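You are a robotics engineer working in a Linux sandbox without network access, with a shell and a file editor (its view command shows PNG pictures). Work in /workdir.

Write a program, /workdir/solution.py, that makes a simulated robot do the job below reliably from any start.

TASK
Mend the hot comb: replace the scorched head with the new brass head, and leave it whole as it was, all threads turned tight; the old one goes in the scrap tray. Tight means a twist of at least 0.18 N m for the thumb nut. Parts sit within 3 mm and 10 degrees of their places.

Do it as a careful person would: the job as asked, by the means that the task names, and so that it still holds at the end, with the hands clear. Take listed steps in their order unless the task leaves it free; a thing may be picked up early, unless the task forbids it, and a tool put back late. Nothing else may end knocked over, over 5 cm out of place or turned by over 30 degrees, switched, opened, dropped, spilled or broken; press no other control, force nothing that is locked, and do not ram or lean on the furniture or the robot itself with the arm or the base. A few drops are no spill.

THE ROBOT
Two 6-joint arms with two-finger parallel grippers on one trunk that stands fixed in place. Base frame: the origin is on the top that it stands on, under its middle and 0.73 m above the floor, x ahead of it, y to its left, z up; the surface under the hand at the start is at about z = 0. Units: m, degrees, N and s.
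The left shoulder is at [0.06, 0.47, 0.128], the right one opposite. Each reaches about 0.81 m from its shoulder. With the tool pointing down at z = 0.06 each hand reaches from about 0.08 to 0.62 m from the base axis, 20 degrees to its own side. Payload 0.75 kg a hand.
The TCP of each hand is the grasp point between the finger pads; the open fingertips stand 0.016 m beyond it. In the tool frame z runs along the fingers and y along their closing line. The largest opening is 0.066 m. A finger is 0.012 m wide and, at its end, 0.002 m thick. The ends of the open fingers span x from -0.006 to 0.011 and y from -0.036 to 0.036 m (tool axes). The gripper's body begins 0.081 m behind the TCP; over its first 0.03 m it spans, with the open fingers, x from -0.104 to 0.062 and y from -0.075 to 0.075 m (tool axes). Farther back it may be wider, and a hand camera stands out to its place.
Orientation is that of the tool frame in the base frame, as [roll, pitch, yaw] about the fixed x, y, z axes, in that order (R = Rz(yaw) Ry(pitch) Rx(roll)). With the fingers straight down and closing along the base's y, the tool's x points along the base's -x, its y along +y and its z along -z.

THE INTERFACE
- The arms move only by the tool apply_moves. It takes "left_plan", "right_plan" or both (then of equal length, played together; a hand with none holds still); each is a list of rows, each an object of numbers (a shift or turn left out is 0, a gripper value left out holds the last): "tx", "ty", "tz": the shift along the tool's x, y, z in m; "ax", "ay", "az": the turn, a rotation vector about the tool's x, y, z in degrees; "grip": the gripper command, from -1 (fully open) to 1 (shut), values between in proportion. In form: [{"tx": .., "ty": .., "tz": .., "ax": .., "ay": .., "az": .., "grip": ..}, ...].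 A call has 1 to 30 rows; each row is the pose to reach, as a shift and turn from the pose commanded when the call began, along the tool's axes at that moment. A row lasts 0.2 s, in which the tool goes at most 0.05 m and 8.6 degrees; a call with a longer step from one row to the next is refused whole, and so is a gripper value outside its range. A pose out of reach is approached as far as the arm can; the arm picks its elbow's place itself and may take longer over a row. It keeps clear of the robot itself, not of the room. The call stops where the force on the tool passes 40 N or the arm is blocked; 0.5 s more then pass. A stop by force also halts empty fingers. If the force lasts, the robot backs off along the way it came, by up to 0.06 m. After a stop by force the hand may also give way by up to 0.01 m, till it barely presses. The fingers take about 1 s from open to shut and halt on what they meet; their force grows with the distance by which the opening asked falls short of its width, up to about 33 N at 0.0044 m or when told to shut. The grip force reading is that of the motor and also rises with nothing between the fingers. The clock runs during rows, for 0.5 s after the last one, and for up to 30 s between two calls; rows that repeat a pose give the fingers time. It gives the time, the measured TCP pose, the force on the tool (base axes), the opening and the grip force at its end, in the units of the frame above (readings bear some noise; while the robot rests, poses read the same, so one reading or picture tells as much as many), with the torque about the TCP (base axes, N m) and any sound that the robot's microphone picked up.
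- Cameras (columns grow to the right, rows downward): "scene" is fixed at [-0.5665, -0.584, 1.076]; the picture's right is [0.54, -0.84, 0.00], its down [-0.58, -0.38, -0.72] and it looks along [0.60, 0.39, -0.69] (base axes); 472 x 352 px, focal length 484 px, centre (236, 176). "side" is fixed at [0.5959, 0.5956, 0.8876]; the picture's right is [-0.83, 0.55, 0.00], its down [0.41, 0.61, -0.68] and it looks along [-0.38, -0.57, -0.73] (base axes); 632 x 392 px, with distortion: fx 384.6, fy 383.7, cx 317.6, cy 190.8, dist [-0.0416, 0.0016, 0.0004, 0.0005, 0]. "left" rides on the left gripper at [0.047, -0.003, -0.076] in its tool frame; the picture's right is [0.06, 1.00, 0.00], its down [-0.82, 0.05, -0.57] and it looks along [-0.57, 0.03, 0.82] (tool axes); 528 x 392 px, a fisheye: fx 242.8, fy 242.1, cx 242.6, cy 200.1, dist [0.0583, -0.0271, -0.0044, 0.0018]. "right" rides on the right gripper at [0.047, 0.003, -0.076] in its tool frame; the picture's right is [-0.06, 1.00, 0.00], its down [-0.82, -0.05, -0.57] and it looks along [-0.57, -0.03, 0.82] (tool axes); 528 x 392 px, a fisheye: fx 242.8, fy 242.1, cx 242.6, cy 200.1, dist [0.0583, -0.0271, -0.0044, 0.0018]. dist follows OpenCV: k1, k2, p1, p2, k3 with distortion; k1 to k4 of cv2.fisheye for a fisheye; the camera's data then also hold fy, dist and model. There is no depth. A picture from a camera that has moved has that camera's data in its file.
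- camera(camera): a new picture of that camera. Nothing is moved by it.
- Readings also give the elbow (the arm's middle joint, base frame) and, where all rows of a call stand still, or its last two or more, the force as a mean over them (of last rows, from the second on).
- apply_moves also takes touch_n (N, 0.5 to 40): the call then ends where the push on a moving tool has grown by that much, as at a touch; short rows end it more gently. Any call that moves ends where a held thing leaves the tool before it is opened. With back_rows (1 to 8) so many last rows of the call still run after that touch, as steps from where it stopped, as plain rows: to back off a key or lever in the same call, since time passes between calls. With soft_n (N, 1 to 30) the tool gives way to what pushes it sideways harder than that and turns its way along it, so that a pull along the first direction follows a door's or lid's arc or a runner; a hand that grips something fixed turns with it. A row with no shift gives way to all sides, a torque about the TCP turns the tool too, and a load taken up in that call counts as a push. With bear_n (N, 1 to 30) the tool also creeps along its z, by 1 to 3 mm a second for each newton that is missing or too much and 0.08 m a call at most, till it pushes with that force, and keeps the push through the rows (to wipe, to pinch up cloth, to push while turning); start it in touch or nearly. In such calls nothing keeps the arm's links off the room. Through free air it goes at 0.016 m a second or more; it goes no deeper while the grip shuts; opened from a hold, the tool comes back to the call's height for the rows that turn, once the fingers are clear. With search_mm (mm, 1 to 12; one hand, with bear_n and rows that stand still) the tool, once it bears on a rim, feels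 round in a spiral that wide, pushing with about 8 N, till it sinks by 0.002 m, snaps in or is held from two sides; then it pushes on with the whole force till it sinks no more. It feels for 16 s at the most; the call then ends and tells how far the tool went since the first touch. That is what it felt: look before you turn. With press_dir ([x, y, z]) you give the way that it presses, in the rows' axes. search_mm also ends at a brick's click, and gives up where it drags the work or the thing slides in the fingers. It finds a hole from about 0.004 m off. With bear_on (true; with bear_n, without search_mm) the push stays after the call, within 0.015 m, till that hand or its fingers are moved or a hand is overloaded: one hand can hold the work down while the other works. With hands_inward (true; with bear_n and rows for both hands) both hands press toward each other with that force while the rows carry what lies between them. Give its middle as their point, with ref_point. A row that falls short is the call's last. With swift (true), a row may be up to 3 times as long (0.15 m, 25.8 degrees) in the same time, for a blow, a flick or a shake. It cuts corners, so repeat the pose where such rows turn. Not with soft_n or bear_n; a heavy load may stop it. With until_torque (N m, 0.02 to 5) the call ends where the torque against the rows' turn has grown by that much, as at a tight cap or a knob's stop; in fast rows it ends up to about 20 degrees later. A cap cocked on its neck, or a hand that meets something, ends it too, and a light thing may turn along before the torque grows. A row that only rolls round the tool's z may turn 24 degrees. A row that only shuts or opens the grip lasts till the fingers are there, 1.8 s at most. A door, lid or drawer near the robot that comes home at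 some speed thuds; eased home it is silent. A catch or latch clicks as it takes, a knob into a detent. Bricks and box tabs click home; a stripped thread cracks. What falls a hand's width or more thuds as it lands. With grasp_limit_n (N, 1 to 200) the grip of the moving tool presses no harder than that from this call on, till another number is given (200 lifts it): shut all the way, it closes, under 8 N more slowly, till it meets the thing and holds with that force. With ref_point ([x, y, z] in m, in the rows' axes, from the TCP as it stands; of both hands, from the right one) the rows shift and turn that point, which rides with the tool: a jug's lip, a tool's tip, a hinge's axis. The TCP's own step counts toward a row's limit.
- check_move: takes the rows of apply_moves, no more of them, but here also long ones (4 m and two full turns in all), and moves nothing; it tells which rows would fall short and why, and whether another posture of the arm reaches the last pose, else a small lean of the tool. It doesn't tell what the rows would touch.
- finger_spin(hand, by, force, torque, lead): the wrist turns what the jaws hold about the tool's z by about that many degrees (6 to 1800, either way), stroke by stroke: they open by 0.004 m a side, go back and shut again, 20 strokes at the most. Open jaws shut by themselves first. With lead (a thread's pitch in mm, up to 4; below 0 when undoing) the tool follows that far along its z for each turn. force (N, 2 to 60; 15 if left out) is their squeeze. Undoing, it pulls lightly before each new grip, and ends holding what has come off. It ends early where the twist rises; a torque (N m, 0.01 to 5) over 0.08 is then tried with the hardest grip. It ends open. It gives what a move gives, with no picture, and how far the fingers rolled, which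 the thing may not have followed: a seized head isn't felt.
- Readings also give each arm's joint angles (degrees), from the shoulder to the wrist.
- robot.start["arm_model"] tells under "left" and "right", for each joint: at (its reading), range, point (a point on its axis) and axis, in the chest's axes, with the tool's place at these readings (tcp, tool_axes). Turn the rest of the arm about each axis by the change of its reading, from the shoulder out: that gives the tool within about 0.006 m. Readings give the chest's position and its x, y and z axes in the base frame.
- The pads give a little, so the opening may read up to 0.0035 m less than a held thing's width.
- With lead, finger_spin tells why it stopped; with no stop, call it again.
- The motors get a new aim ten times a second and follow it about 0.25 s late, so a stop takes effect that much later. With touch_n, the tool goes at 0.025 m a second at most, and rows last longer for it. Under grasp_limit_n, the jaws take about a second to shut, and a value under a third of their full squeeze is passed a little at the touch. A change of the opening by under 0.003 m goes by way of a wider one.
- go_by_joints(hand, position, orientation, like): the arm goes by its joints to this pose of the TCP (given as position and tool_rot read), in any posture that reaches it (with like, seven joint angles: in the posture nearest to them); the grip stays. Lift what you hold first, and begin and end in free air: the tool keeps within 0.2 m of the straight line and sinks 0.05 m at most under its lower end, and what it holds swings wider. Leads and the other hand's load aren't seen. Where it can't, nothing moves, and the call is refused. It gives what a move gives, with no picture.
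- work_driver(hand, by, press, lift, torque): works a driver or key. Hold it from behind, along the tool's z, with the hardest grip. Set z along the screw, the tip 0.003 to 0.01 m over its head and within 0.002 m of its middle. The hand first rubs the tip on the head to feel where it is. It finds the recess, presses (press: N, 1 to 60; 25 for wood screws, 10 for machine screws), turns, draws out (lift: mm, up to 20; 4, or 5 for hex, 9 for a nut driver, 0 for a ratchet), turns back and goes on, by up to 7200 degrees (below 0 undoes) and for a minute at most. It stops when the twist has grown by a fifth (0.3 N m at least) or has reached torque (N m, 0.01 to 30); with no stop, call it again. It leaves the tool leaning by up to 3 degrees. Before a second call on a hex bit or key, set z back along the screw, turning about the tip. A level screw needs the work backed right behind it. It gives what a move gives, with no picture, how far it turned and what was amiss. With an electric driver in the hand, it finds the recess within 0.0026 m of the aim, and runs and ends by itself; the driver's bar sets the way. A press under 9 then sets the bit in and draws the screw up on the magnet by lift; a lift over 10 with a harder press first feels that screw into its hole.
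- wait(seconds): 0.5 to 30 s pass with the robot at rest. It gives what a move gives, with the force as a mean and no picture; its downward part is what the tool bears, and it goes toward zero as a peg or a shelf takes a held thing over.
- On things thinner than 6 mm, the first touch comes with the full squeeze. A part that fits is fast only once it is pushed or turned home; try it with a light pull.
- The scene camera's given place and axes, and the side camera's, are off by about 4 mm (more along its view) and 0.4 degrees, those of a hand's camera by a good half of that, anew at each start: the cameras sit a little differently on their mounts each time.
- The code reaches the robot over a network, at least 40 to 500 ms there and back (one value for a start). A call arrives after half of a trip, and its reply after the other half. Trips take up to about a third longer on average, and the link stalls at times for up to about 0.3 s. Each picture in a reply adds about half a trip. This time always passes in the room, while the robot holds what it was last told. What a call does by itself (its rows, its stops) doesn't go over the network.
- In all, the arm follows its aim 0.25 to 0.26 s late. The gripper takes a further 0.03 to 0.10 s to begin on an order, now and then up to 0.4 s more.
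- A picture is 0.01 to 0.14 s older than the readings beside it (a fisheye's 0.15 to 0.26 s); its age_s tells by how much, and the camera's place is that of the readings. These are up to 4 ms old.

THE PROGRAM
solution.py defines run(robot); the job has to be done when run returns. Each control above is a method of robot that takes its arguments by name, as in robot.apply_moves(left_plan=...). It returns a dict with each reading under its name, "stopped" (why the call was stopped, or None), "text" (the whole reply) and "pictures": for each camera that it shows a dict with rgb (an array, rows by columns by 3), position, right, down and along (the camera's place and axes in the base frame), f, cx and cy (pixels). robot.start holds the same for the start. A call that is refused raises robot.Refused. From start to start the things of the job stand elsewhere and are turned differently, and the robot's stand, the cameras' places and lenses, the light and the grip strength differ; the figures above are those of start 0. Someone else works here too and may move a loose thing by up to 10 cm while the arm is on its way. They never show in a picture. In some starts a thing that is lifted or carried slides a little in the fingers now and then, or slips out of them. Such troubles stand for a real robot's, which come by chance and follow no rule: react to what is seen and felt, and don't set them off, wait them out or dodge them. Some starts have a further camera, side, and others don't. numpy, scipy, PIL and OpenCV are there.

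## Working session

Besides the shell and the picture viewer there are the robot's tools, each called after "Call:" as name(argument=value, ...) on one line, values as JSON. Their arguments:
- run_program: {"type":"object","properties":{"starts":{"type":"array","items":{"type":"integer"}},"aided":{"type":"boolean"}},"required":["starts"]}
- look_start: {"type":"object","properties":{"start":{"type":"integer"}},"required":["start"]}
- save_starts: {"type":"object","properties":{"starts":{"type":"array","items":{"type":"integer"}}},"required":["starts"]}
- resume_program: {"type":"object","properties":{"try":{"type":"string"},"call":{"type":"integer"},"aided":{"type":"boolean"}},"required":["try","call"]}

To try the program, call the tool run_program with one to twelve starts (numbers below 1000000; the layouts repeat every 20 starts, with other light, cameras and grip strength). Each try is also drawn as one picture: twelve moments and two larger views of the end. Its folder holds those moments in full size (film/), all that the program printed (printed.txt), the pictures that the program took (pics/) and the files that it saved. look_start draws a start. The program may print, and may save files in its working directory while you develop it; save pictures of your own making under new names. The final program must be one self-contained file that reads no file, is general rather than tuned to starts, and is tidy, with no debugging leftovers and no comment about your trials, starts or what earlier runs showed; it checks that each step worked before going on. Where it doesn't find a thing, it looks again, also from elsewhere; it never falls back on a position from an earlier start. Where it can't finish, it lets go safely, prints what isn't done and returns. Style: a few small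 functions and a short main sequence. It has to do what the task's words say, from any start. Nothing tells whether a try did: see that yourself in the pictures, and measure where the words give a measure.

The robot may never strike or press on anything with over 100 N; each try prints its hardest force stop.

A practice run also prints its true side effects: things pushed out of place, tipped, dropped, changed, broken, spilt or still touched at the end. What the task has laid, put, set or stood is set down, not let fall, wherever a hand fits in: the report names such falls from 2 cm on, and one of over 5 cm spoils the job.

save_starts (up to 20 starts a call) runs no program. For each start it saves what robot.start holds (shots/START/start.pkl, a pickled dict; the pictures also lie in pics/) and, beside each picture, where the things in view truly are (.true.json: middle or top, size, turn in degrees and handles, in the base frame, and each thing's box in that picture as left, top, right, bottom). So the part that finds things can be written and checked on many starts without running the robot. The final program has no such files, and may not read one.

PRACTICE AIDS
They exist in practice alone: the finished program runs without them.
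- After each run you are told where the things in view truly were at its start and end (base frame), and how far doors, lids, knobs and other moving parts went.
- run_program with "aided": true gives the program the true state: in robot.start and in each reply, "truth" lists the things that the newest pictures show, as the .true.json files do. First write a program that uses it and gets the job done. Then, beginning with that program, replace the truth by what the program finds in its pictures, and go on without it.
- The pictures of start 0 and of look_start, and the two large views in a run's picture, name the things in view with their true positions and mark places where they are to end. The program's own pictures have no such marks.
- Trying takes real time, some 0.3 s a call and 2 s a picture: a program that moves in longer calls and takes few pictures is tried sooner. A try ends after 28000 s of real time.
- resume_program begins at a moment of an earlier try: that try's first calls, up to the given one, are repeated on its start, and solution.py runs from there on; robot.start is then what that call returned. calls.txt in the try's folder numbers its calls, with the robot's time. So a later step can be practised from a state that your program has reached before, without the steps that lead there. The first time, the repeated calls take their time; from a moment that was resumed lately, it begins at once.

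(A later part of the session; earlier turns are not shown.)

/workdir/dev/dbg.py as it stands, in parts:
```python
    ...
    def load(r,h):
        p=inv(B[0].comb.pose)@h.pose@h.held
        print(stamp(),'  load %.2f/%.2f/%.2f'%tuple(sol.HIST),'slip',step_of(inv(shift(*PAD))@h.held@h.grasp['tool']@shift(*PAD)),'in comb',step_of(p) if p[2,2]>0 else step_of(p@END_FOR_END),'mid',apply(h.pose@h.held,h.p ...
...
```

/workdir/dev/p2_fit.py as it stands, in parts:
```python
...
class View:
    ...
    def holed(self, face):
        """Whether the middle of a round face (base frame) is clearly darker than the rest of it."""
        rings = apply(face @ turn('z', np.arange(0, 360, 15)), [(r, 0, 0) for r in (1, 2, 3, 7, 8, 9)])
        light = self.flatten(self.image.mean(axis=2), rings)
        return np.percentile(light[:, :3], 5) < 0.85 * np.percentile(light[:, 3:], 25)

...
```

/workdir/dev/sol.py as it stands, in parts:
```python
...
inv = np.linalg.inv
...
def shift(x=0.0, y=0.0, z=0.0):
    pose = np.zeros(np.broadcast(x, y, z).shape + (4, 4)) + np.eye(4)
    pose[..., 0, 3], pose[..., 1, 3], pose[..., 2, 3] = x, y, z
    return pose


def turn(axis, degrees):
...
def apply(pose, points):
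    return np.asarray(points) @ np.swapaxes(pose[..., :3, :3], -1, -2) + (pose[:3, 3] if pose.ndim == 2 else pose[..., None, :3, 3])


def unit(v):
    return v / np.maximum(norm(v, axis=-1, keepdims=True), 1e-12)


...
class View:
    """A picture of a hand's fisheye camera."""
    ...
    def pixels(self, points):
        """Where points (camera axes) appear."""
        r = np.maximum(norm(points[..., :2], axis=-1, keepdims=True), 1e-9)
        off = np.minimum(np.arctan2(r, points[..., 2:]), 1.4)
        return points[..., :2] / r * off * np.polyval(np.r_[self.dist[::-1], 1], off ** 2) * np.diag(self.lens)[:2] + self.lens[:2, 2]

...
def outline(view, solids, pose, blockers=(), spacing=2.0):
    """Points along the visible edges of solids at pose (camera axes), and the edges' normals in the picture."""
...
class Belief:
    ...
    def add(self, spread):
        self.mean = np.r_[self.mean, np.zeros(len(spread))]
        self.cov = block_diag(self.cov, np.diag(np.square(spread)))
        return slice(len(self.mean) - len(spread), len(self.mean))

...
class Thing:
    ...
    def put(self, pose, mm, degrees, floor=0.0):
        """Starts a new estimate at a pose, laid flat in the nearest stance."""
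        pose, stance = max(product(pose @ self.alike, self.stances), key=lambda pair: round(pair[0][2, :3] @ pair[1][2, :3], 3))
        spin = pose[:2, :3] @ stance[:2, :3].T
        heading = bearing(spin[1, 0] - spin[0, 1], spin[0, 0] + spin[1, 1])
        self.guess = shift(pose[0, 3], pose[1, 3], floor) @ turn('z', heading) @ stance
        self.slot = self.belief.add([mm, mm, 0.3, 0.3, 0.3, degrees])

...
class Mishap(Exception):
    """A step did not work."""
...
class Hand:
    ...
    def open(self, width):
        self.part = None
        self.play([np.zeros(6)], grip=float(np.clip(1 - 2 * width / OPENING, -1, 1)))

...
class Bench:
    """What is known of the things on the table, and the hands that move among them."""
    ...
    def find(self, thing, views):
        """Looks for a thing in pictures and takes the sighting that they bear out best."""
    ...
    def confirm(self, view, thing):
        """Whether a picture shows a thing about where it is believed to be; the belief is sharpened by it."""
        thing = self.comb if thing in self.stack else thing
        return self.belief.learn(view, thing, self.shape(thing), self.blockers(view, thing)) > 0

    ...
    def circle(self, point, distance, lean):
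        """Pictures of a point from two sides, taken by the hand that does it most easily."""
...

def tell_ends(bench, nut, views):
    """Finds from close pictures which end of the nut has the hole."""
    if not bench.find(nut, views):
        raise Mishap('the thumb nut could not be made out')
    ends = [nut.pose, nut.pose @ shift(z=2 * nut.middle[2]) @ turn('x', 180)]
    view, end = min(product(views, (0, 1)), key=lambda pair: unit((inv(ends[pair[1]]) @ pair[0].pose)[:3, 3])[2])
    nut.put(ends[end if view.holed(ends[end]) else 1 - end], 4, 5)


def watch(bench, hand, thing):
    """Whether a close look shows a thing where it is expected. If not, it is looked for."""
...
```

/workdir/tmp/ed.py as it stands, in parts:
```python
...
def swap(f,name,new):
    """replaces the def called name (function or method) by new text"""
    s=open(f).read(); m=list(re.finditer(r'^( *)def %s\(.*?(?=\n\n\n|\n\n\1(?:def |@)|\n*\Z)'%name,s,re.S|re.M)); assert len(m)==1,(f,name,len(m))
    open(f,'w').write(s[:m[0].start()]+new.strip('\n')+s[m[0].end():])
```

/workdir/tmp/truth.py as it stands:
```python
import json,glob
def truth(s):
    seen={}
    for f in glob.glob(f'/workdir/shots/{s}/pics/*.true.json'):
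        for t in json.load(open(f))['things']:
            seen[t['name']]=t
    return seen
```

```bash
cd /workdir; cat dev/p3_things.py dev/p4_hand.py
```

```text
# ---------------------------------------------------------------- the things

class Belief:
    """A Kalman filter over the errors of the arms' readings and over the places of things."""

    def __init__(self):
        self.mean, self.cov = np.zeros(0), np.zeros((0, 0))

    def add(self, spread):
        self.mean = np.r_[self.mean, np.zeros(len(spread))]
        self.cov = block_diag(self.cov, np.diag(np.square(spread)))
        return slice(len(self.mean) - len(spread), len(self.mean))

    def learn(self, view, thing, solids, blockers, starts=()):
        """Takes in where a picture shows a thing. Returns the share of its outline that is there, or 0 if that is too small."""
        hand, pose = view.hand, thing.pose
        effect = np.zeros((6, len(self.mean)))
        effect[:, thing.slot] = adjoint(inv(axes_of(pose)))
        effect[:, hand.slot] = -adjoint(inv(pose) @ hand.corrected(view.read)) @ hand.error_terms(view.read)
        doubt = 0.2 * ((inv(pose) @ view.pose)[:3, 3] - thing.middle) / thing.size
        noise = np.diag(np.square([0.15, 0.15, 0.4, 0.1, 0.1, 0.2])) + block_diag(np.outer(doubt, doubt), np.zeros((3, 3)))
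        root = np.linalg.cholesky(effect @ self.cov @ effect.T + noise)
        score, _, x, cov = best_fit(view, solids, inv(view.pose) @ pose, root, blockers, starts)
        if score < SEEN or norm(x) > 7:
            return 0.0
        gain = self.cov @ effect.T @ inv(root).T
        self.mean = self.mean + gain @ x
        self.cov = self.cov - gain @ (np.eye(6) - cov) @ gain.T
        return score


class Thing:
    """Something to be found: its shape, its colour and the ways in which it can rest on the table."""
    alike = np.eye(4)[None]

    def __init__(self, belief, name, solids, colour, rests=(np.eye(4),), patch=None):
        self.belief, self.name, self.solids, self.colour = belief, name, solids, colour
        self.patch = patch or solids
        self.points = np.vstack([solid.points for solid in solids])
        points = np.vstack([solid.points for solid in self.patch])
        self.middle = (points.min(axis=0) + points.max(axis=0)) / 2
        self.size = np.sort(np.ptp(points, axis=0))[1:].mean()
        self.stances = [shift(z=-apply(rest, points)[:, 2].min()) @ rest for rest in rests]
        self.guess = self.slot = None

    def put(self, pose, mm, degrees, floor=0.0):
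        """Starts a new estimate at a pose, laid flat in the nearest stance."""
        pose, stance = max(product(pose @ self.alike, self.stances), key=lambda pair: round(pair[0][2, :3] @ pair[1][2, :3], 3))
        spin = pose[:2, :3] @ stance[:2, :3].T
        heading = bearing(spin[1, 0] - spin[0, 1], spin[0, 0] + spin[1, 1])
        self.guess = shift(pose[0, 3], pose[1, 3], floor) @ turn('z', heading) @ stance
        self.slot = self.belief.add([mm, mm, 0.3, 0.3, 0.3, degrees])

    @property
    def pose(self):
        return shift(*self.guess[:3, 3]) @ nudge(self.belief.mean[self.slot]) @ axes_of(self.guess)


GRASP = np.dtype([('tool', float, (4, 4)), ('width', float)])


class Part(Thing):
    """A part of the comb: the height of its seat and that below which nothing can catch it on its way there,
    its grasps as (tool pose, width), and the turns that leave it alike."""

    def __init__(self, belief, name, solids, colour, heights, grasps, alike, **options):
        super().__init__(belief, name, solids, colour, **options)
        self.seat, self.uncaught = heights
        self.alike, self.last_held = np.array(alike), np.eye(4)
        self.grasps = np.array(grasps, GRASP)


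def fingers(width):
    corners = np.array([(8.4, 0, 15.5), (-1.75, 0, 15.5), (8.4, 1, 15.5), (-1.75, 1, 15.5),
                        (-26.2, 6.8, -52), (19.2, 25.7, -40), (19.2, 5.6, -40), (-26.2, 28, -52)]) + (0, width / 2, 0)
    return [Solid(corners * (1, side, 1)) for side in (1, -1)]


def knuckles(width):
    return [Solid(list(product((-35, 22), side * (width / 2 + np.array([4, 40])), (-38, -75)))) for side in (1, -1)]


# The comb's own axes: the origin is on its rod's axis, x runs along the teeth, z up.
FOOT = [lathe((46.2, 0), (46.2, 6), (26.3, 29.3)), prism([(-66.3, 12), (66.3, 12)], 0, 1)]
HANDLE = [lathe((15.3, 29.5), (16.7, 60), (16.4, 85), (14.2, 113.7)), lathe((20.9, 113.7), (20.9, 118.9)), lathe((8.3, 118.9), (8.3, 135))]
ROD = [prism([(3.7, 3.4), (-3.8, 5.1)], 135, 218), lathe((2.8, 218), (2.8, 228), (2.2, 231))]
HEAD = [lathe((9.25, 0), (9.25, 72)), prism([(6, 6.15), (36, 1.63)], 0, 72)]
GUARD = [Solid(np.vstack([lathe((13.43, 0), (13.43, 12)).points, prism([(34.5, 5.85), (37.3, 3.97), (38.5, 1.2)], 0, 12).points]))]
NUT = [lathe((13.0, 0), (13.0, 16)), lathe((12.0, 16), (12.0, 20))]
TRAY = [Solid(np.vstack([prism([(-70, 55), (70, 55)], 0, 1).points, prism([(-75, 60), (75, 60)], 24, 25).points]))]
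ROD_TIP, NUT_LOOSE, TRAY_FLOOR = 231.0, 225.0, 4.0
END_FOR_END = shift(z=72) @ turn('x', 180)
ON_SIDE = turn('y', 12) @ turn('x', 90)
PAD = np.array([3.3, 0, 11])
FINGERTIP = np.array([(8.4, 0, 15.5), (-1.75, 0, 15.5)])


def head_grasps():
    """By the spine, or, for a head that lies on its side, across from the spine to the teeth."""
    spine = [(shift(z=z) @ aim(heading, lean) @ shift(*-PAD), 18.5)
             for z, heading, lean in product((22, 36, 50), (0, 180), range(-180, 180, 10))]
    across = []
    for flip, heading, lean in product((np.eye(4), END_FOR_END), (90, -90), (-40, -35, -30, -15, 0, 15, 35, 40, 45)):
        depth = 9.25 - 0.8 + apply(aim(heading, lean), FINGERTIP)[:, 2].min()
        across.append((flip @ inv(ON_SIDE) @ shift(13.2, -36, -depth) @ aim(heading, lean), 44.8))
    return spine + across


def guard_grasps():
    return [(shift(z=8.5) @ aim(heading, lean) @ shift(*-PAD), 26.5) for heading, lean in product((0, 180), range(-30, 50, 10))]


def nut_grasps():
    return [(shift(z=10) @ aim(heading, lean) @ shift(*-PAD), 26.0) for heading, lean in product(range(0, 360, 30), range(-180, 180, 10))]


def tabletop(blue, green, light):
    return (np.abs(blue) < 0.09) & (np.abs(green) < 0.08) & (light > -0.6)


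def white(blue, green, light):
    return (blue < -0.15) & (blue > -0.5) & (np.abs(green) < 0.1) & (light > -0.25)


def grey(blue, green, light):
    return (blue < -0.06) & (blue > -0.5) & (np.abs(green) < 0.1)


def black(blue, green, light):
    return grey(blue, green, light) & (light < -0.4)


def brown(blue, green, light):
    return (blue < -0.15) & (green > -0.1) & (light < -0.6)


def brassy(blue, green, light):
    return (blue < -0.45) & (green > 0.15 * (-blue - 0.2))


def pink(blue, green, light):
    return green < -0.2


# ---------------------------------------------------------------- the arms

UPPER_ARM, FOREARM, TOOL = 305.9, 300.0, 200.0
JOINT_AXES = 'zyyzyz'
LOWEST, HIGHEST = np.array([-165, -85, 17, -165, 14, -166]), np.array([165, 76, 150, 165, 120, 166])
OPENING = 66.0
SLIDES = [([1.5, 0.3, 1.5, 1, 3, 3], 0.0), ([5, 0.3, 5, 1, 10, 5], 0.04), ([18, 0.3, 18, 1, 25, 8], 0.1)]


class Mishap(Exception):
    """A step did not work."""


def gripper_balls(width):
    """The gripper as balls (x, y, z, radius), the two fingertips first."""
    finger = [(3, 1, 11, 4), (1, 4, -3, 8), (-2, 8, -22, 13), *((x, 14, z, 16) for x in (-13, 9) for z in (-46, -68))]
    body = [*((0, y, -93, 26) for y in (-54, -27, 0, 27, 54)), (43, 0, -90, 26), (-55, 0, -115, 28), (-84, 0, -117, 29),
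            *((-5, 0, z, 38) for z in (-135, -175, -210))]
    return np.array([(x, side * (y + width / 2), z, r) for x, y, z, r in finger for side in (1, -1)] + body)


class Hand:
    """An arm with its gripper and camera. Poses called read are those of the motors; the others are true ones."""

    def __init__(self, robot, side, belief):
        self.robot, self.side, self.belief, self.reading = robot, side, belief, robot.start
        self.sign = 1 if side == 'left' else -1
        self.shoulder = 1000 * (np.array(robot.start['chest position']) + robot.start['arm_model'][side]['point'][1])
        self.given_mount = self.mount = inv(self.read) @ camera_pose(robot.start['pictures'][side])
        self.slot = belief.add([2] * 12 + [1] * 2 + [3] * 3 + [0.8] * 3 + [0.3] * 3)
        self.home, self.looked_from = self.read, self.joints(self.read)
        self.part = self.grasp = self.grasped = self.held = None

    @property
    def read(self):
        axes = Rotation.from_euler('xyz', self.reading[self.side + '_tool_rot'], degrees=True).as_matrix()
        return frame(1000 * np.array(self.reading[self.side + '_position']), axes)

    @property
    def pose(self):
        return self.corrected(self.read)

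    @property
    def width(self):
        return 1000 * self.reading[self.side + '_grip_width']

    @property
    def spin(self):
        return self.joints(self.read)[-1]

    @property
    def twist(self):
        """The torque against a clockwise roll of the tool, in N m."""
        return -self.read[:3, 2] @ self.reading[self.side + '_moment']

    def joints(self, pose):
        span = pose[..., :3, 3] - TOOL * pose[..., :3, 2] - self.shoulder
        length = norm(span, axis=-1)
        heading, slope = bearing(span[..., 1], span[..., 0]), angle(span[..., 2] / length)
        upper = slope - angle((UPPER_ARM ** 2 + length ** 2 - FOREARM ** 2) / (2 * UPPER_ARM * length))
        fore = slope + angle((FOREARM ** 2 + length ** 2 - UPPER_ARM ** 2) / (2 * FOREARM * length))
        wrist = turn('y', -fore) @ turn('z', -heading) @ pose
        return np.stack([heading, upper, fore - upper, bearing(wrist[..., 1, 2], wrist[..., 0, 2]),
                         angle(wrist[..., 2, 2]), bearing(wrist[..., 2, 1], -wrist[..., 2, 0])], axis=-1)

    def links(self, joints):
        poses = [shift(*self.shoulder)]
        for axis, length, degrees in zip(JOINT_AXES, (0, 0, UPPER_ARM, FOREARM, 0, 0), np.moveaxis(joints, -1, 0)):
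            poses.append(poses[-1] @ shift(z=length) @ turn(axis, degrees))
        return poses[1:]

    def pose_at(self, joints):
        return self.links(joints)[-1] @ shift(z=TOOL)

    def error_terms(self, read):
        """How the tool strays from its reading with each joint's offset and scale, with sag, and with shifts of base and tool."""
        joints = self.joints(read)
        links = self.links(joints)
        turns = np.array([adjoint(inv(read) @ link)[:, 3 + 'xyz'.index(axis)] for axis, link in zip(JOINT_AXES, links)]).T
        levers = [norm(read[:2, 3] - link[:2, 3]) / 400 for link in links[1:3]]
        usual = np.array([-55 * self.sign, 10, 70, 0, 80, 0])
        return np.c_[turns, turns * (joints - usual) / 100, turns[:, 1:3] * levers, adjoint(inv(axes_of(read)))[:, :3], np.eye(6)]

    def corrected(self, read):
        return read @ nudge(self.error_terms(read) @ self.belief.mean[self.slot])

    def read_for(self, pose):
        read = pose
        for _ in range(3):
            read = pose @ inv(self.corrected(read)) @ read
        return read

    def strain(self, poses, obstacles, width, margin=20.0, load=False):
        """For each tool pose: 0 if it is easy, more near the ends of the joints' ranges or near obstacles, infinite beyond."""
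        joints = self.joints(poses)
        slack = np.minimum(joints - LOWEST, HIGHEST - joints)
        fine = (slack.min(axis=-1) > 0) & (apply(poses, FINGERTIP)[..., 2].min(axis=-1) > 0.3)
        balls = gripper_balls(width)
        if load and self.part:
            points = apply(self.held, np.vstack([solid.wire for solid in self.part.solids]))
            balls = np.vstack([balls, np.c_[points, np.zeros(len(points))][::len(points) // 24]])
        elbow, wrist = (link[:, None, :3, 3] for link in self.links(joints[fine])[2:4])
        centres = np.concatenate([apply(poses[fine], balls[:, :3]), wrist + (elbow - wrist) * [[0.15], [0.35], [0.55]]], axis=1)
        gaps = obstacles.query(centres, distance_upper_bound=45 + margin)[0]
        gaps[:, 2:] = np.minimum(gaps, centres[..., 2] + 3)[:, 2:]
        gaps -= np.r_[balls[:, 3], 35, 35, 35]
        cost = np.full(fine.shape, np.inf)
        cost[fine] = (np.square(np.maximum(1 - slack[fine] / 15, 0)).sum(axis=1) + np.square(np.maximum(1 - gaps / margin, 0)).sum(axis=1)
                      + np.where(gaps.min(axis=1) < 1, 100, 0))
        return cost

    def look(self):
        view = View(self, self.robot.camera(camera=self.side)['pictures'][self.side])
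        joints, offsets = self.joints(view.read), np.arange(6) + self.slot.start
        self.belief.cov[offsets, offsets] += 0.03 ** 2 + 0.17 ** 2 * np.abs(joints - self.looked_from) / 30
        self.looked_from = joints
        return view

    def calibrate(self, views):
        """Finds where the camera sits from where it shows the fingers."""
        tool = inv(self.given_mount)
        root = adjoint(axes_of(self.given_mount)) @ np.diag([2, 2, 3, 0.05, 0.05, 0.05])
        fits = [best_fit(view, fingers(view.width), tool, root, [(knuckles(view.width), tool)])[1] for view in views]
        self.mount = inv(tool @ nudge(np.median([step_of(inv(tool) @ fit) for fit in fits], axis=0)))

    def play(self, steps, grip=None, **options):
        """Makes one call of steps from the present command. Returns why it stopped early, if it did."""
        rows = [dict(zip(('tx', 'ty', 'tz', 'ax', 'ay', 'az'), map(float, np.divide(step, [1000] * 3 + [1] * 3)))) for step in steps]
        rows = rows if grip is None else [dict(row, grip=grip) for row in rows]
        try:
            self.reading = self.robot.apply_moves(**{self.side + '_plan': rows}, **options)
        except self.robot.Refused as refusal:
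            raise Mishap(f'a move was refused: {refusal}') from refusal
        if self.part:
            self.check_load()
        return self.reading['stopped']

    def check_load(self):
        part = self.part
        part.last_held = self.pose @ self.held
        if self.width < 2:
            self.part = None
            raise Mishap(f'the {part.name} slipped out of the fingers')

    def follow(self, poses, pace=30.0):
        reads = [self.read_for(pose) for pose in poses]
        while reads:
            rows = [self.read]
            while reads and len(rows) < 16:
                step = step_of(inv(rows[-1]) @ reads[0])
                count = np.ceil(max(norm(step[:3]) / pace, norm(step[3:]) / 7, 1))
                rows.append(rows[-1] @ nudge(step / count))
                reads = reads[1:] if count == 1 else reads
            stopped = self.play([step_of(inv(self.read) @ row) for row in rows[1:] + rows[-1:]])
            if stopped or not near(self.read, rows[-1], 50, 20):
                raise Mishap(stopped or f'the {self.side} arm fell short of its way')

    def approach(self, pose):
        """Goes straight to a pose in shrinking steps, each of which makes up for what the one before fell short.
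        Where something holds the tool up, it stops and takes the push off."""
        away, owed = self.pose[:3, 3] - pose[:3, 3], np.zeros(3)
        stops = [shift(*unit(away) * rest) @ pose for rest in (12, 6, 2.5) if rest < 0.7 * norm(away)] + [pose]
        for _ in range(len(stops) + 4):
            target = stops.pop(0) if stops else shift(*0.8 * (pose - self.pose)[:3, 3]) @ self.pose
            self.follow([target], pace=12)
            owed += (target - self.pose)[:3, 3]
            if norm(owed) > 18:
                self.follow([shift(*-0.7 * owed) @ self.pose], pace=12)
                break
            if not stops and norm((pose - self.pose)[:3, 3]) < 3:
                break

    def lower(self):
        """Sinks till the load bears on something."""
        for _ in range(8):
            height = self.pose[2, 3]
            self.press(4, rows=8)
            if self.pose[2, 3] > height - 9:
                return

    def press(self, force, rows=6, **options):
        """Goes straight down till the tool bears with that force."""
        self.play([np.zeros(6)] * rows, bear_n=force, press_dir=[float(v) for v in -self.pose[2, :3]], **options)

    def open(self, width):
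        self.part = None
        self.play([np.zeros(6)], grip=float(np.clip(1 - 2 * width / OPENING, -1, 1)))

    def shut(self):
        self.play([np.zeros(6)], grip=1.0)

    def roll(self, degrees, pace=24.0, **options):
        count = int(abs(degrees) / pace) + 1
        return self.play([(0, 0, 0, 0, 0, degrees * k / count) for k in range(1, count + 1)], **options)

    def lowest(self):
        """The height of the load's lowest point."""
        return apply(self.pose @ self.held, self.part.points)[:, 2].min()

    def look_past_load(self):
        """A picture, from which it is first measured how the held part sits between the pads."""
        view, tool = self.look(), inv(self.mount)
        about_pad = adjoint(inv(self.grasped) @ shift(*PAD))
        fits = [best_fit(view, self.part.solids, tool @ self.grasped, about_pad @ np.diag(spread), view.blockers[:1], [tool @ self.held])
                for spread, _ in SLIDES]
        slide = np.argmax([merit(fit) - doubt for fit, (_, doubt) in zip(fits, SLIDES)])
        seen = fits[slide][0] > SEEN
        if seen:
            self.held = self.mount @ fits[slide][1]
            self.grasped = self.held if slide else self.grasped
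        if not (seen and near(self.grasp['tool'] @ shift(*PAD), inv(self.held) @ shift(*PAD), 14, 20)):
            raise Mishap(f'the {self.part.name} has shifted in the fingers')
        view.load = [(self.part.solids, self.held)]
        return view
```

```bash
cd /workdir; cat dev/p5_bench.py; cat dev/freeze.sh dev/build.py dev/harness.py dev/dbg.py; cat tmp/f4.py tmp/ed.py
```

```text
# ---------------------------------------------------------------- the work bench

OUTLOOKS = [(150, 230, 10), (250, 370, 85), (320, 230, 130), (400, 270, 180)]
TALL, HOVER = 280, 70.0
CLIMBS = (0, 40, 80, 130, 190, 250, 320)
MAST = apply(turn('y', -15), lathe((35, 0), (35, 600)).wire[::2])


class Bench:
    """What is known of the things on the table, and the hands that move among them."""

    def __init__(self, robot):
        self.belief = belief = Belief()
        self.hands = [Hand(robot, side, belief) for side in ('right', 'left')]
        head = dict(heights=(135, 141), grasps=head_grasps(), alike=[np.eye(4), END_FOR_END], rests=(np.eye(4), ON_SIDE, turn('y', -90)))
        self.comb = Thing(belief, 'comb', FOOT + HANDLE + ROD, white, patch=FOOT)
        self.tray = Thing(belief, 'scrap tray', TRAY, grey)
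        self.old_head = Part(belief, 'scorched head', HEAD, brown, **head)
        self.new_head = Part(belief, 'brass head', HEAD, brassy, **head)
        self.guard = Part(belief, 'heat guard', GUARD, pink, (207, 212), guard_grasps(), [np.eye(4)])
        self.nut = Part(belief, 'thumb nut', NUT, black, (219, 228), nut_grasps(), turn('z', np.arange(0, 360, 30)),
                        rests=turn('y', [0, 90, 180]))
        self.things = [self.comb, self.tray, self.old_head, self.new_head, self.guard, self.nut]
        self.stack = {part: part.seat for part in (self.old_head, self.guard, self.nut)}
        self.bare = np.zeros(table_grid(5).shape[:2], bool)
        self.clutter = table_grid(10).reshape(-1, 3) + (0, 0, TALL)

    def place(self, thing):
        """Where a thing stands, on the comb or on the table; None if it is held or lost."""
        if thing in self.stack:
            return None if self.comb.guess is None else self.comb.pose @ shift(z=self.stack[thing])
        return None if thing.guess is None else thing.pose

    def shape(self, thing):
        on_top = self.stack.items() if thing is self.comb else ()
        return thing.solids + [solid for part, height in on_top for solid in raised(part.solids, height)]

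    def blockers(self, view, sought=None):
        others = [thing for thing in self.things if thing is not sought and thing.guess is not None]
        return view.blockers + [(self.shape(thing), inv(view.pose) @ thing.pose) for thing in others]

    def obstacles(self, without=None):
        known = [(thing, self.place(thing)) for thing in self.things if thing is not without]
        wires = [apply(pose, solid.wire) for thing, pose in known if pose is not None for solid in thing.solids]
        return cKDTree(np.vstack([self.clutter, MAST, *wires]))

    def find(self, thing, views):
        """Looks for a thing in pictures and takes the sighting that they bear out best."""
        thing.guess, solids, belief = None, self.shape(thing), self.belief
        sightings = {view: recognise(view, thing, solids, self.blockers(view, thing)) for view in views}
        ranked = sorted(((merit, view, pose) for view in views for merit, pose, _ in sightings[view]), key=lambda item: -item[0])
        before = best = (0.0, belief.mean, belief.cov, None, None)
        for _, first, pose in ranked[:6]:
            belief.mean, belief.cov = before[1:3]
            thing.put(pose, 40, 15)
            total = sum(belief.learn(view, thing, solids, self.blockers(view, thing), [fit for *_, fit in sightings[view]]) ** 2
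                        for view in sorted(views, key=lambda view: view is not first))
            if total > best[0]:
                best = total, belief.mean, belief.cov, thing.guess, thing.slot
        _, belief.mean, belief.cov, thing.guess, thing.slot = best
        return thing.guess is not None

    def confirm(self, view, thing):
        """Whether a picture shows a thing about where it is believed to be; the belief is sharpened by it."""
        thing = self.comb if thing in self.stack else thing
        return self.belief.learn(view, thing, self.shape(thing), self.blockers(view, thing)) > 0

    def measure_on_rod(self, view, part):
        """Notes how high a picture shows a part on the rod, or that it is not there."""
        self.stack.pop(part, None)
        comb, root = inv(view.pose) @ self.comb.pose, np.diag([0.7, 0.7, 3, 1, 1, 3])
        fits = [refine(view, part.solids, comb @ shift(z=z), root, self.blockers(view)) for z in np.arange(part.seat, ROD_TIP + 1, 4)]
        score, pose, _, _ = max(fits, key=merit)
        if score > SEEN and view.coloured(part, pose, view.blockers) > 0.3:
            self.stack[part], part.guess = (inv(comb) @ pose)[2, 3], None

    def circle(self, point, distance, lean):
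        """Pictures of a point from two sides, taken by the hand that does it most easily."""
        headings, leans = np.mgrid[0:360:20, -10:41:10].reshape(2, -1)
        poses, obstacles = shift(*point) @ aim(headings, leans) @ shift(z=-distance), self.obstacles()
        apart = np.cos(np.radians(headings[:, None] - headings))
        options = []
        for hand in self.hands:
            cost = hand.strain(poses, obstacles, OPENING, 40) + ((leans - lean) / 30) ** 2 + norm(point - hand.shoulder) / 200
            pairs = cost[:, None] + cost + 3 * (apart + 0.3) ** 2 + 20 * (hand.part is not None)
            options.append((pairs.min(), hand, np.unravel_index(pairs.argmin(), pairs.shape)))
        cost, hand, pair = min(options, key=lambda option: option[0])
        for index in pair if cost < 100 else ():
            self.travel(hand, poses[index])
            yield hand.look()

    def scan(self, twist=0):
        """Pictures of the whole table from above."""
        views = []
        for hand in self.hands:
            for x, y, heading in OUTLOOKS:
                self.travel(hand, shift(x, hand.sign * y, 350) @ aim(-hand.sign * (heading + twist), 0))
                views.append(hand.look())
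        return views

    def map_table(self, views):
        """Carves away all room through which some picture shows the table top. What is left stands in the way."""
        grid, levels = table_grid(5), np.arange(0, 130, 10)
        empty, seen = np.zeros((2, len(levels), *grid.shape[:2]), bool)
        for view in views:
            shown = view.shown(self.blockers(view))
            table = ndimage.binary_erosion(tabletop(*view.colours) & ~view.glare, iterations=2) & shown
            for k, z in enumerate(levels):
                empty[k] |= view.flatten(table, grid + (0, 0, z)) > 0.9
                seen[k] |= view.flatten(shown, grid + (0, 0, z)) > 0.9
        filled = np.logical_and.accumulate(ndimage.binary_opening(seen & ~empty, np.ones((1, 3, 3))))
        height = np.where(filled[-1], TALL, 10 * filled.sum(axis=0))
        self.bare = empty[0]
        self.clutter = np.vstack([grid[::2, ::2][height[::2, ::2] >= z] + (0, 0, z) for z in range(10, TALL + 1, 10)])

    def shun(self, point):
        """Notes that something stands at a point of the table."""
        self.clutter = np.vstack([self.clutter, lathe((30, 0), (30, point[2])).wire + point * (1, 1, 0)])

    def free_spots(self):
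        """Upright poses at the roomiest places on the table, turned about as the comb is."""
        room = 5 * ndimage.distance_transform_edt(np.pad(self.bare, 1))[1:-1, 1:-1][::6, ::6].ravel()
        points = table_grid(5)[::6, ::6].reshape(-1, 3)
        room = np.minimum(room, self.obstacles().query(points)[0])
        distance = norm(points - self.comb.pose[:3, 3], axis=1)
        chosen = np.argsort(np.abs(distance - 200) / 8 - np.minimum(room, 90))[:30]
        return np.array([shift(*point) @ turn('z', heading) @ axes_of(self.comb.guess)
                         for point in points[chosen] for heading in range(0, 360, 45)])

    def travel(self, hand, goal):
        """Takes a hand up, across and down to a pose, as low as is clear. The other hand goes home first."""
        for other in self.hands:
            if other is not hand and not near(other.read, other.home, 60, 30):
                self.route(other, other.corrected(other.home))
        self.route(hand, goal)

    def route(self, hand, goal):
        """Goes up, across by the joints (swinging forward round the mast if need be) and down, by the least strained way."""
        start, shares = hand.pose, np.linspace(0, 1, 24)
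        rises, falls, swings = np.array(list(product(CLIMBS, CLIMBS, (0, 25, 50)))).T
        first, last = hand.joints(shift(z=rises) @ start), hand.joints(shift(z=falls) @ goal)

        def across(shares):
            joints = first[:, None] + (last - first)[:, None] * shares[:, None]
            joints[..., 0] += hand.sign * swings[:, None] * np.sin(np.pi * shares)
            return hand.pose_at(joints)

        up, down = shift(z=rises[:, None] * shares[3::4]) @ start, shift(z=falls[:, None] * shares[-4::-4]) @ goal
        paths = np.concatenate([up, across(shares), down], axis=1)
        lengths = norm(np.diff(paths[..., :3, 3], axis=1, prepend=start[None, None, :3, 3].repeat(len(paths), 0)), axis=2)
        strains = np.minimum(hand.strain(paths, self.obstacles(), hand.width, 40, load=True), 1000)
        best = np.argmin(np.sum((strains + 1) * (lengths + 0.5), axis=1) + 4 * swings)
        count = int((np.abs(last - first)[best].max() + 2 * swings[best]) / 5) + 2
        hand.follow([shift(z=rises[best]) @ start, *across(np.linspace(0, 1, count))[best, 1:], goal])

    def effort(self, hand, part, places, grasps, obstacles):
        """What it costs to take or leave a part at each place with each grasp: low grasps that lean forward are best."""
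        tools, widths = places[:, None] @ grasps['tool'], grasps['width']
        foot = apply(places, part.points)[..., 2].min(axis=1)[:, None]
        on_rod, lean = foot > 100, bearing(-tools[..., 2, 0], -tools[..., 2, 2])
        cost = ((lean - 25) / 35) ** 2 + (tools[..., 2, 3] - foot) / np.where(on_rod, 10, 40) + norm(tools[..., :3, 3] - hand.shoulder, axis=2) / 400
        cost[(tools[..., 2, 2] > -0.45) | (np.abs(tools[..., 2, 1]) > 0.3) | (on_rod & (widths > 40))] = np.inf
        for width in np.unique(widths):
            these = np.isfinite(cost) & (widths == width)
            for poses in (tools, tools @ shift(z=-HOVER), shift(z=np.where(on_rod, ROD_TIP + 20 - foot, 30)) @ tools):
                cost[these] += hand.strain(poses[these], obstacles, min(width + 20, OPENING))
        return cost

    def cheapest(self, part, goals, onward, obstacles):
        """The best way to take a part to one of the goals in one grasp, as (cost, hand, grasp, goal)."""
        options, place = [(np.inf, None, None, None)], self.place(part)
        for hand in self.hands:
            pick = self.effort(hand, part, place[None], part.grasps, obstacles)[0]
            pick += np.abs(hand.joints(place @ part.grasps['tool']) - hand.joints(hand.pose)).max(axis=1) / 300
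            chosen = np.argsort(pick)[:min(np.sum(pick < 100), 20000 // len(goals))]
            if len(chosen):
                costs = pick[chosen] + self.effort(hand, part, goals, part.grasps[chosen], obstacles) + np.reshape(onward, (-1, 1))
                goal, grasp = np.unravel_index(np.argmin(costs), costs.shape)
                options.append((costs[goal, grasp], hand, part.grasps[chosen[grasp]], goals[goal]))
        return min(options, key=lambda option: option[0])

    def nearest_goal(self, hand, goals):
        """The goal that a hand can best take its load to, as it holds it."""
        costs = self.effort(hand, hand.part, goals, np.array([(inv(hand.held), hand.width)], GRASP), self.obstacles())[:, 0]
        if costs.min() > 100:
            raise Mishap(f'there is no way to put the {hand.part.name} down')
        return goals[costs.argmin()]

    def plan(self, part, goals):
        """The hand, grasp and goal to take a part to one of the goals, or first to a spot where it can be grasped anew."""
        obstacles = self.obstacles(part)
        options = [self.cheapest(part, goals, 0, obstacles)]
        if options[0][0] > 12:
            spots, onward = self.free_spots(), np.inf
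            for hand in self.hands:
                leave = self.effort(hand, part, goals[:24], part.grasps, obstacles).min(axis=0)
                chosen = np.argsort(leave)[:6]
                onward = np.minimum(onward, (self.effort(hand, part, spots, part.grasps[chosen], obstacles) + leave[chosen]).min(axis=1))
            for alike in part.alike[:2]:
                options += [self.cheapest(part, spots @ stance @ alike, 40 * k if k else onward, obstacles)
                            for k, stance in enumerate(part.stances)]
        cost, hand, grasp, goal = min(options, key=lambda option: option[0])
        if cost > 100:
            raise Mishap(f'no hand can get at the {part.name}')
        return hand, grasp, goal


#!/bin/bash
# usage: freeze.sh TAG ['extra args for quiet']  -> frozen copy in old/TAG, solution.py = stub
cd /workdir; python dev/build.py; mkdir -p old/$1; cp dev/sol.py dev/harness.py old/$1/; sed "s#/workdir/dev#/workdir/old/$1#" dev/dbg.py > old/$1/dbg.py
printf "import sys; sys.path.insert(0,'/workdir/old/$1')\nimport dbg\ndef run(robot): dbg.quiet(robot$2)\n" > solution.py
import glob
open('/workdir/dev/sol.py','w').write(''.join(open(f).read() for f in sorted(glob.glob('/workdir/dev/p[0-9]_*.py'))))
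import pickle, sys, traceback, os
class Done(BaseException): pass
class Refused(Exception): pass
class Tape:
    """wraps the robot: records; optionally replays `upto` calls of an older tape first"""
    def __init__(s, robot=None, old=None, upto=None):
        s.robot=robot; s.Refused=robot.Refused if robot else Refused
        s.old=pickle.load(open(old,'rb')) if old else []
        if upto is not None:
            keep=[];n=0
            for e in s.old:
                if e[0]!='start' and not isinstance(e[2],str):
                    n+=1
                    if n>upto: break
                keep.append(e)
            s.old=keep
        s.start=s.old[0][2] if old else robot.start
        s.tape=[('start',None,s.start)]; s.truth={}; s.note(s.start)
    def note(s,r):
        for t in r.get('truth') or []: s.truth[t['name']]=dict(t,at=len(s.tape)-1)
    @property
    def n(s): return len(s.tape)-1
    def __getattr__(s,name):
        if name[0]=='_': raise AttributeError(name)
        def call(**kw):
            i=len(s.tape)
            if i<len(s.old):
                e=s.old[i]
                if e[0]!=name: print('REPLAY MISMATCH at',i,e[0],name); raise Done()
                r=e[2]
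            elif s.robot is None or i>800: raise Done()
            else:
                try: r=getattr(s.robot,name)(**kw)
                except s.Refused as e: r=str(e)
            s.tape.append((name,kw,r))
            if isinstance(r,str): raise s.Refused(r)
            s.note(r); return r
        return call
    def save(s): pickle.dump(s.tape,open('tape.pkl','wb'))
def taped(fn,robot,old=None,upto=None):
    t=Tape(robot,old,upto)
    try: fn(t)
    except Done: print('tape ended at',t.n)
    finally:
        if robot: t.save()
    return t
import sys; sys.path.insert(0,'/workdir/dev')
import sol
from sol import *
from harness import taped, Tape
np.set_printoptions(precision=1,suppress=True,linewidth=200)
NAMES={'comb':'thumb nut'}
def hook(robot):
    def stamp(): return '[%d]'%robot.n
    def wrap(obj,name,after):
        f=getattr(obj,name); f=getattr(f,'orig',f)
        def g(*a,**k):
            r=f(*a,**k); after(r,*a,**k); return r
        g.orig=f; setattr(obj,name,g)
    def tr(name):
        t=robot.truth.get(name)
        return None if t is None else '%s y%s t%s%s'%((1000*np.array(t['centre'])).round().astype(int),t['yaw'],t.get('tilt'),'' if t['at']==len(robot.tape)-1 else ' (old)')
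    def conf(r,b,view,thing):
        th=b.comb if thing in b.stack else thing
        p=th.pose; print(stamp(),'  see',th.name,'%.2f'%b.belief.last[0],'|x| %.1f'%b.belief.last[1],'at',p[:3,3],'yaw %.1f'%bearing(p[1,0],p[0,0]),'dhand',step_of(inv(b.belief.last[2])@inv(view.pose)@p))
    wrap(Bench,'confirm',conf)
    f=getattr(Belief.learn,'orig',Belief.learn)
    def learn(s,view,thing,*a,**k):
        before=inv(view.pose)@thing.pose; r=f(s,view,thing,*a,**k); s.last=(sol.LAST[0],norm(sol.LAST[2]),before); return r
    learn.orig=f; Belief.learn=learn
    sol.HIST=[]
    def bf(r,*a,**k): sol.HIST=sol.HIST[-2:]+[r[0]]; sol.LAST=r
    wrap(sol,'best_fit',bf)
    def plan(r,b,part,goals):
        h,g,goal=r; T=b.place(part)@g['tool']; G=goal@g['tool']
        print(stamp(),'PLAN',part.name,h.side,'w',g['width'],'pick',T[:3,3],'lean %.0f'%bearing(-T[2,0],-T[2,2]),'hd %.0f'%bearing(T[0,1]*-1,T[1,1]),'goal',goal[:3,3],'lean %.0f'%bearing(-G[2,0],-G[2,2]),'hd %.0f'%bearing(G[0,1]*-1,G[1,1]),'direct' if any(np.array_equal(goal,w) for w in goals) else 'DETOUR')
    wrap(Bench,'plan',plan)
    wrap(Bench,'cheapest',lambda r,*a:print('     opt %.1f'%r[0],end=''))
    def find(r,b,thing,views): print(stamp(),'find',thing.name,len(views),r,thing.pose[:3,3] if r else '',apply(thing.pose,thing.middle) if r else '','truth',tr(NAMES.get(thing.name,thing.name)))
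    wrap(Bench,'find',find)
    def load(r,h):
        p=inv(B[0].comb.pose)@h.pose@h.held
        print(stamp(),'  load %.2f/%.2f/%.2f'%tuple(sol.HIST),'slip',step_of(inv(shift(*PAD))@h.held@h.grasp['tool']@shift(*PAD)),'in comb',step_of(p) if p[2,2]>0 else step_of(p@END_FOR_END),'mid',apply(h.pose@h.held,h.part.middle),'truth',tr(h.part.name))
    wrap(Hand,'look_past_load',load)
    def mor(r,b,v,part): print(stamp(),'  on rod',part.name,b.stack.get(part),'col %.2f'%sol.COL,'truth',tr(part.name))
    wrap(Bench,'measure_on_rod',mor)
    def col(r,*a): sol.COL=r
    wrap(View,'coloured',col); sol.COL=0
    def rd(tag):
        def f(r,h,*a,**k):
            R=h.reading; print(stamp(),' ',tag,a if tag!='approach' else step_of(inv(a[0])@h.pose),k or '','t',R['time'],'p',h.pose[:3,3],'w %.1f'%h.width,'F',R[h.side+'_force'],'M',R[h.side+'_moment'],(R['stopped'] or '')[:110],[l for l in R['text'].split('\n') if not l.startswith(('left','right','chest','time','stopped'))] or '')
        return f
    for n in ('press','shut','approach','roll'): wrap(Hand,n,rd(n))
    B=[]
    wrap(Bench,'__init__',lambda r,b,*a:B.append(b))
    def mis(r,e,*a): print(stamp(),'MISHAP',a,np.round(sol.HIST,2).tolist() if 'shifted' in a[0] else '')
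    Mishap.__init__=lambda e,*a:mis(0,e,*a)

import io, contextlib
def quiet(robot, old=None, upto=None, fn=None):
    """runs with the log going to log.txt, and prints only a digest"""
    buf=io.StringIO()
    def main(t): hook(t); (fn or sol.run)(t)
    try:
        with contextlib.redirect_stdout(buf): taped(main,robot,old,upto)
    finally:
        open('log.txt','w').write(buf.getvalue())
        print('\n'.join(l[:160] for l in buf.getvalue().split('\n') if any(k in l for k in ('MISHAP','Not done','mended','MISMATCH')))[-1200:])

def exp_nut(robot):
    b=Bench(robot); survey(b); nut=b.nut
    def pics(tag):
        p=apply(nut.pose,nut.middle) if nut.guess is not None else 1000*np.array(robot.truth['thumb nut']['centre'])
        for d,l in ((170,0),(70,25)):
            for v in b.circle(p*(1,1,0),d,l): print('[%d] PIC'%robot.n,tag,d,robot.truth['thumb nut'])
    def to(k):
        goals=b.free_spots()@nut.stances[k]
        cost,hand,grasp,goal=b.cheapest(nut,goals,0,b.obstacles(nut)); print('TO',k,cost)
        b.plan=lambda *a:(hand,grasp,goal)
        take(b,nut,goals); del b.plan
        return hand,goal
    unscrew(b)
    for k in (1,2,1,0):
        set_down(b,*to(k)); pics('stance%d'%k)
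    hand,goal=to(0)
    b.travel(hand,shift(z=200)@goal@inv(hand.held)); hand.open(66); hand.look(); pics('dropped')
from u import *
import sol,time
class Rb: pass
def mk(s):
    r=Rb(); r.start=pickle.load(open(f'/workdir/shots/{s%20}/start.pkl','rb')); return r
for s in sys.argv[1:]:
    s=int(s); E=pickle.load(open(f'/workdir/runs/019_start{s}/nut.pkl','rb')); byn={e['n']:e for e in E}
    P=[(int(l.split(']')[0][1:]),l.split()[2],l.split()[3]) for l in open(f'/workdir/runs/019_start{s}/log.txt') if ' PIC ' in l]
    for k in range(0,len(P),4):
        es=[byn.get(p[0]) for p in P[k:k+4]]
        if None in es: print(s,P[k],'missing'); continue
        b=Bench(mk(s)); b.comb.put(es[0]['comb'],1,1); b.stack.pop(b.nut); vs=[]
        for e in es:
            h=[h for h in b.hands if h.side==e['side']][0]; h.mount,h.given_mount=e['mount'],e['given']
            v=View(h,e['pic']); v.read=e['cam']@inv(e['mount']); v.width=e['width']; vs.append(v)
        h.slot=b.belief.add([0.15]*12+[0.1]*2+[1]*3+[0.3]*3+[0.1]*3)
        t0=time.time(); out=[]
        tilt=lambda:'t%.0f %s'%(angle(b.nut.pose[2,2]),apply(b.nut.pose,b.nut.middle).round())
        ok=b.find(b.nut,vs[:2]); out.append(tilt() if ok else 'NOT FOUND')
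        try:
            tell_ends(b,b.nut,vs[2:]); out.append(tilt())
            if es[3]['nut'] is not None: out.append('axis dot %.2f'%(b.nut.pose[:3,2]@es[3]['nut'][:3,2]))
        except Mishap as m: out.append(str(m))
        print(s,P[k][:2],'truth t',es[2]['truth']['tilt'],1000*np.array(es[2]['truth']['centre']),out,'%.0fs'%(time.time()-t0))
import re
G='/workdir/dev/p1_geo.py'; F='/workdir/dev/p2_fit.py'; T='/workdir/dev/p3_things.py'; H='/workdir/dev/p4_hand.py'; B='/workdir/dev/p5_bench.py'; J='/workdir/dev/p6_job.py'
def sub(f,a,b):
    s=open(f).read(); assert s.count(a)==1,(f,s.count(a),a); open(f,'w').write(s.replace(a,b))
def swap(f,name,new):
    """replaces the def called name (function or method) by new text"""
    s=open(f).read(); m=list(re.finditer(r'^( *)def %s\(.*?(?=\n\n\n|\n\n\1(?:def |@)|\n*\Z)'%name,s,re.S|re.M)); assert len(m)==1,(f,name,len(m))
    open(f,'w').write(s[:m[0].start()]+new.strip('\n')+s[m[0].end():])
```

```bash
cd /workdir/tmp; python - <<'E'
from ed import *
swap(J,'tell_ends','''
def tell_ends(bench, nut, views):
    """Finds from close pictures which end of the nut has the hole."""
    nut.put(nut.pose, 4, 15)
    if not any([bench.confirm(view, nut) for view in views]) and not bench.find(nut, views):
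        raise Mishap('the thumb nut could not be made out')
    ends = [nut.pose, nut.pose @ shift(z=2 * nut.middle[2]) @ turn('x', 180)]
    view, end = min(product(views, (0, 1)), key=lambda pair: unit((inv(ends[pair[1]]) @ pair[0].pose)[:3, 3])[2])
    nut.put(ends[end if view.holed(ends[end]) else 1 - end], 4, 5)
''')
E
cd ..; python dev/build.py; cd tmp; timeout 550 python f4.py 81 93 87 2>&1 | cut -c1-220
```

```text
81 (120, 'stance1') truth t 89 [ 13. 174.  13.] ['t90 [  4. 178.  13.]', 't90 [  3. 176.  13.]', 'axis dot 1.00'] 3s
81 (165, 'stance2') truth t 180 [ 349. -156.   10.] ['t180 [ 343. -156.   10.]', 't180 [ 340. -157.   10.]', 'axis dot 1.00'] 3s
81 (204, 'stance1') truth t 89 [ 252. -236.   13.] ['t90 [ 247. -243.   13.]', 't90 [ 245. -242.   13.]', 'axis dot 1.00'] 3s
81 (246, 'stance0') truth t 0 [ 290. -336.   10.] ['t0 [ 344. -274.   10.]', 'the thumb nut could not be made out'] 3s
81 (284, 'dropped') truth t 0 [ 161. -351.   10.] ['t0 [ 153. -355.   10.]', 't0 [ 153. -355.   10.]'] 2s
93 (115, 'stance1') truth t 89 [  12. -181.   13.] ['t90 [  13. -183.   13.]', 't90 [  13. -182.   13.]', 'axis dot 1.00'] 3s
93 (156, 'stance2') truth t 180 [ 278. -399.   10.] ['t0 [ 280. -401.   10.]', 't180 [ 280. -401.   10.]', 'axis dot 1.00'] 4s
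93 (196, 'stance1') truth t 89 [  46. -248.   13.] ['t90 [  49. -250.   13.]', 't90 [  49. -249.   13.]', 'axis dot 1.00'] 4s
87 (120, 'stance1') truth t 89 [117. 136.  13.] ['t0 [461. -18.  10.]', 't90 [122. 140.  13.]', 'axis dot 1.00'] 5s
87 (160, 'stance2') truth t 180 [152.  19.  10.] ['t0 [156.  20.  10.]', 't0 [155.  20.  10.]', 'axis dot -1.00'] 4s
87 (198, 'stance1') truth t 89 [105. 137.  13.] ['t90 [106. 137.  13.]', 't90 [106. 136.  13.]', 'axis dot -1.00'] 3s
87 (239, 'stance0') truth t 0 [151.  19.  10.] ['t0 [157.  18.  10.]', 't0 [158.  18.  10.]', 'axis dot 1.00'] 4s
87 (267, 'dropped') truth t 0 [122. 221.  10.] ['t0 [127. 222.  10.]', 't0 [126. 222.  10.]'] 3s
```

```bash
cd /workdir/tmp; cat u.py; cat > f5.py <<'E'
from u import *
import sol,time
class Rb: pass
def mk(s):
    r=Rb(); r.start=pickle.load(open(f'/workdir/shots/{s%20}/start.pkl','rb')); return r
ims=[]
for s in sys.argv[1:]:
    s=int(s); E=pickle.load(open(f'/workdir/runs/019_start{s}/nut.pkl','rb')); byn={e['n']:e for e in E}
    P=[(int(l.split(']')[0][1:]),l.split()[2],l.split()[3]) for l in open(f'/workdir/runs/019_start{s}/log.txt') if ' PIC ' in l]
    for k in range(0,len(P),4):
        es=[byn.get(p[0]) for p in P[k:k+4]]
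        if None in es: continue
        b=Bench(mk(s)); b.comb.put(es[0]['comb'],1,1); b.stack.pop(b.nut); vs=[]
        for e in es:
            h=[h for h in b.hands if h.side==e['side']][0]; h.mount,h.given_mount=e['mount'],e['given']
            v=View(h,e['pic']); v.read=e['cam']@inv(e['mount']); v.width=e['width']; vs.append(v)
        h.slot=b.belief.add([0.15]*12+[0.1]*2+[1]*3+[0.3]*3+[0.1]*3)
        ok=b.find(b.nut,vs[:2]); nut=b.nut
        try: tell_ends(b,nut,vs[2:])
        except Mishap: continue
        for v in vs[2:]:
            pose=inv(v.pose)@nut.pose; c=v.pixels(apply(pose,nut.middle)).round().astype(int)
            im=cv2.resize(v.rgb,None,fx=3,fy=3,interpolation=cv2.INTER_CUBIC)
            pts,_=outline(v,nut.solids,pose)
            for p in v.pixels(apply(pose,pts)): cv2.circle(im,tuple((p*3+1).round().astype(int)),1,(255,0,0),-1)
            p=v.pixels(apply(pose,np.zeros(3))); cv2.circle(im,tuple((p*3+1).round().astype(int)),2,(0,255,0),-1)
            im=cv2.getRectSubPix(im,(200,200),tuple(map(float,c*3)))
            cv2.putText(im,f'{s}/{P[k][0]} t{es[2]["truth"]["tilt"]}',(2,12),0,0.45,(255,255,0),1); ims.append(im)
while len(ims)%6: ims.append(ims[0]*0)
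cv2.imwrite('a.png',np.vstack([np.hstack(ims[i:i+6]) for i in range(0,len(ims),6)])[...,::-1])
E
timeout 500 python f5.py 81 93 87
```

```text
import sys, json, pickle, glob
sys.path[:0]=['/workdir/dev','/workdir/tmp']
from sol import *
from PIL import Image
from truth import truth
np.set_printoptions(precision=2,suppress=True,linewidth=200)
def tape(s,run=None):
    f=sorted(glob.glob(f'/workdir/runs/{run or "01[23]"}_start{s}/tape.pkl'))[-1]; return pickle.load(open(f,'rb'))
def draw(view, pts, crop=None, scale=3, cols=None, pad=15, text=None):
    rgb=view.rgb if hasattr(view,'rgb') else view
    if crop is None:
        a=np.vstack(pts); h,w=rgb.shape[:2]
        if len(a)==0: a=np.array([[0,0],[w,h]])
        crop=(int(max(0,a[:,0].min()-pad)),int(max(0,a[:,1].min()-pad)),int(min(w,a[:,0].max()+pad)),int(min(h,a[:,1].max()+pad)))
    x0,y0,x1,y1=crop
    if scale>20: scale=scale/max(x1-x0,y1-y0)
    im=cv2.resize(rgb[y0:y1,x0:x1],None,fx=scale,fy=scale,interpolation=cv2.INTER_CUBIC)
    cols=cols or [(0,255,0),(255,0,0),(255,255,0),(0,255,255),(255,0,255)]
    for k,P in enumerate(pts):
        for x,y in P:
            cv2.circle(im,(int(round((x-x0+.5)*scale-.5)),int(round((y-y0+.5)*scale-.5))),1 if scale>2.5 else 0,cols[k%len(cols)],-1)
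    if text: cv2.putText(im,text,(2,12),cv2.FONT_HERSHEY_PLAIN,1,(255,255,0),1)
    return im
def sheet(ims,out='/workdir/tmp/a.png',width=1900):
    rows=[[]];x=0
    for i in ims:
        if i.ndim==2: i=np.dstack([i]*3)
        if x+i.shape[1]>width and rows[-1]: rows.append([]);x=0
        rows[-1].append(i);x+=i.shape[1]+4
    H=sum(max(i.shape[0] for i in r)+4 for r in rows); W=max(sum(i.shape[1]+4 for i in r) for r in rows)
    S=np.zeros((H,W,3),np.uint8);y=0
    for r in rows:
        x=0
        for i in r: S[y:y+i.shape[0],x:x+i.shape[1]]=i;x+=i.shape[1]+4
        y+=max(i.shape[0] for i in r)+4
    Image.fromarray(S).save(out)
from types import SimpleNamespace as NS
SOL={'brass head':HEAD,'scorched head':HEAD,'heat guard':GUARD,'thumb nut':NUT,'scrap tray':TRAY}
def recs(pat='*'):
    return [e for f in sorted(glob.glob(f'/workdir/runs/{pat}/rec.pkl')) for e in pickle.load(open(f,'rb'))]
def view_of(e):
    cam=e['cam'] if 'cam' in e else e['pose']@e['mount']
    h=NS(given_mount=e['given'],mount=e['mount'],width=e['width'],part=None,corrected=lambda r:cam@inv(e['mount']))
    return View(h,e['pic'])
def wire(v,solids,pose,bl=None):
    return v.pixels(apply(pose,outline(v,solids,pose,v.blockers if bl is None else bl,3)[0]))
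```

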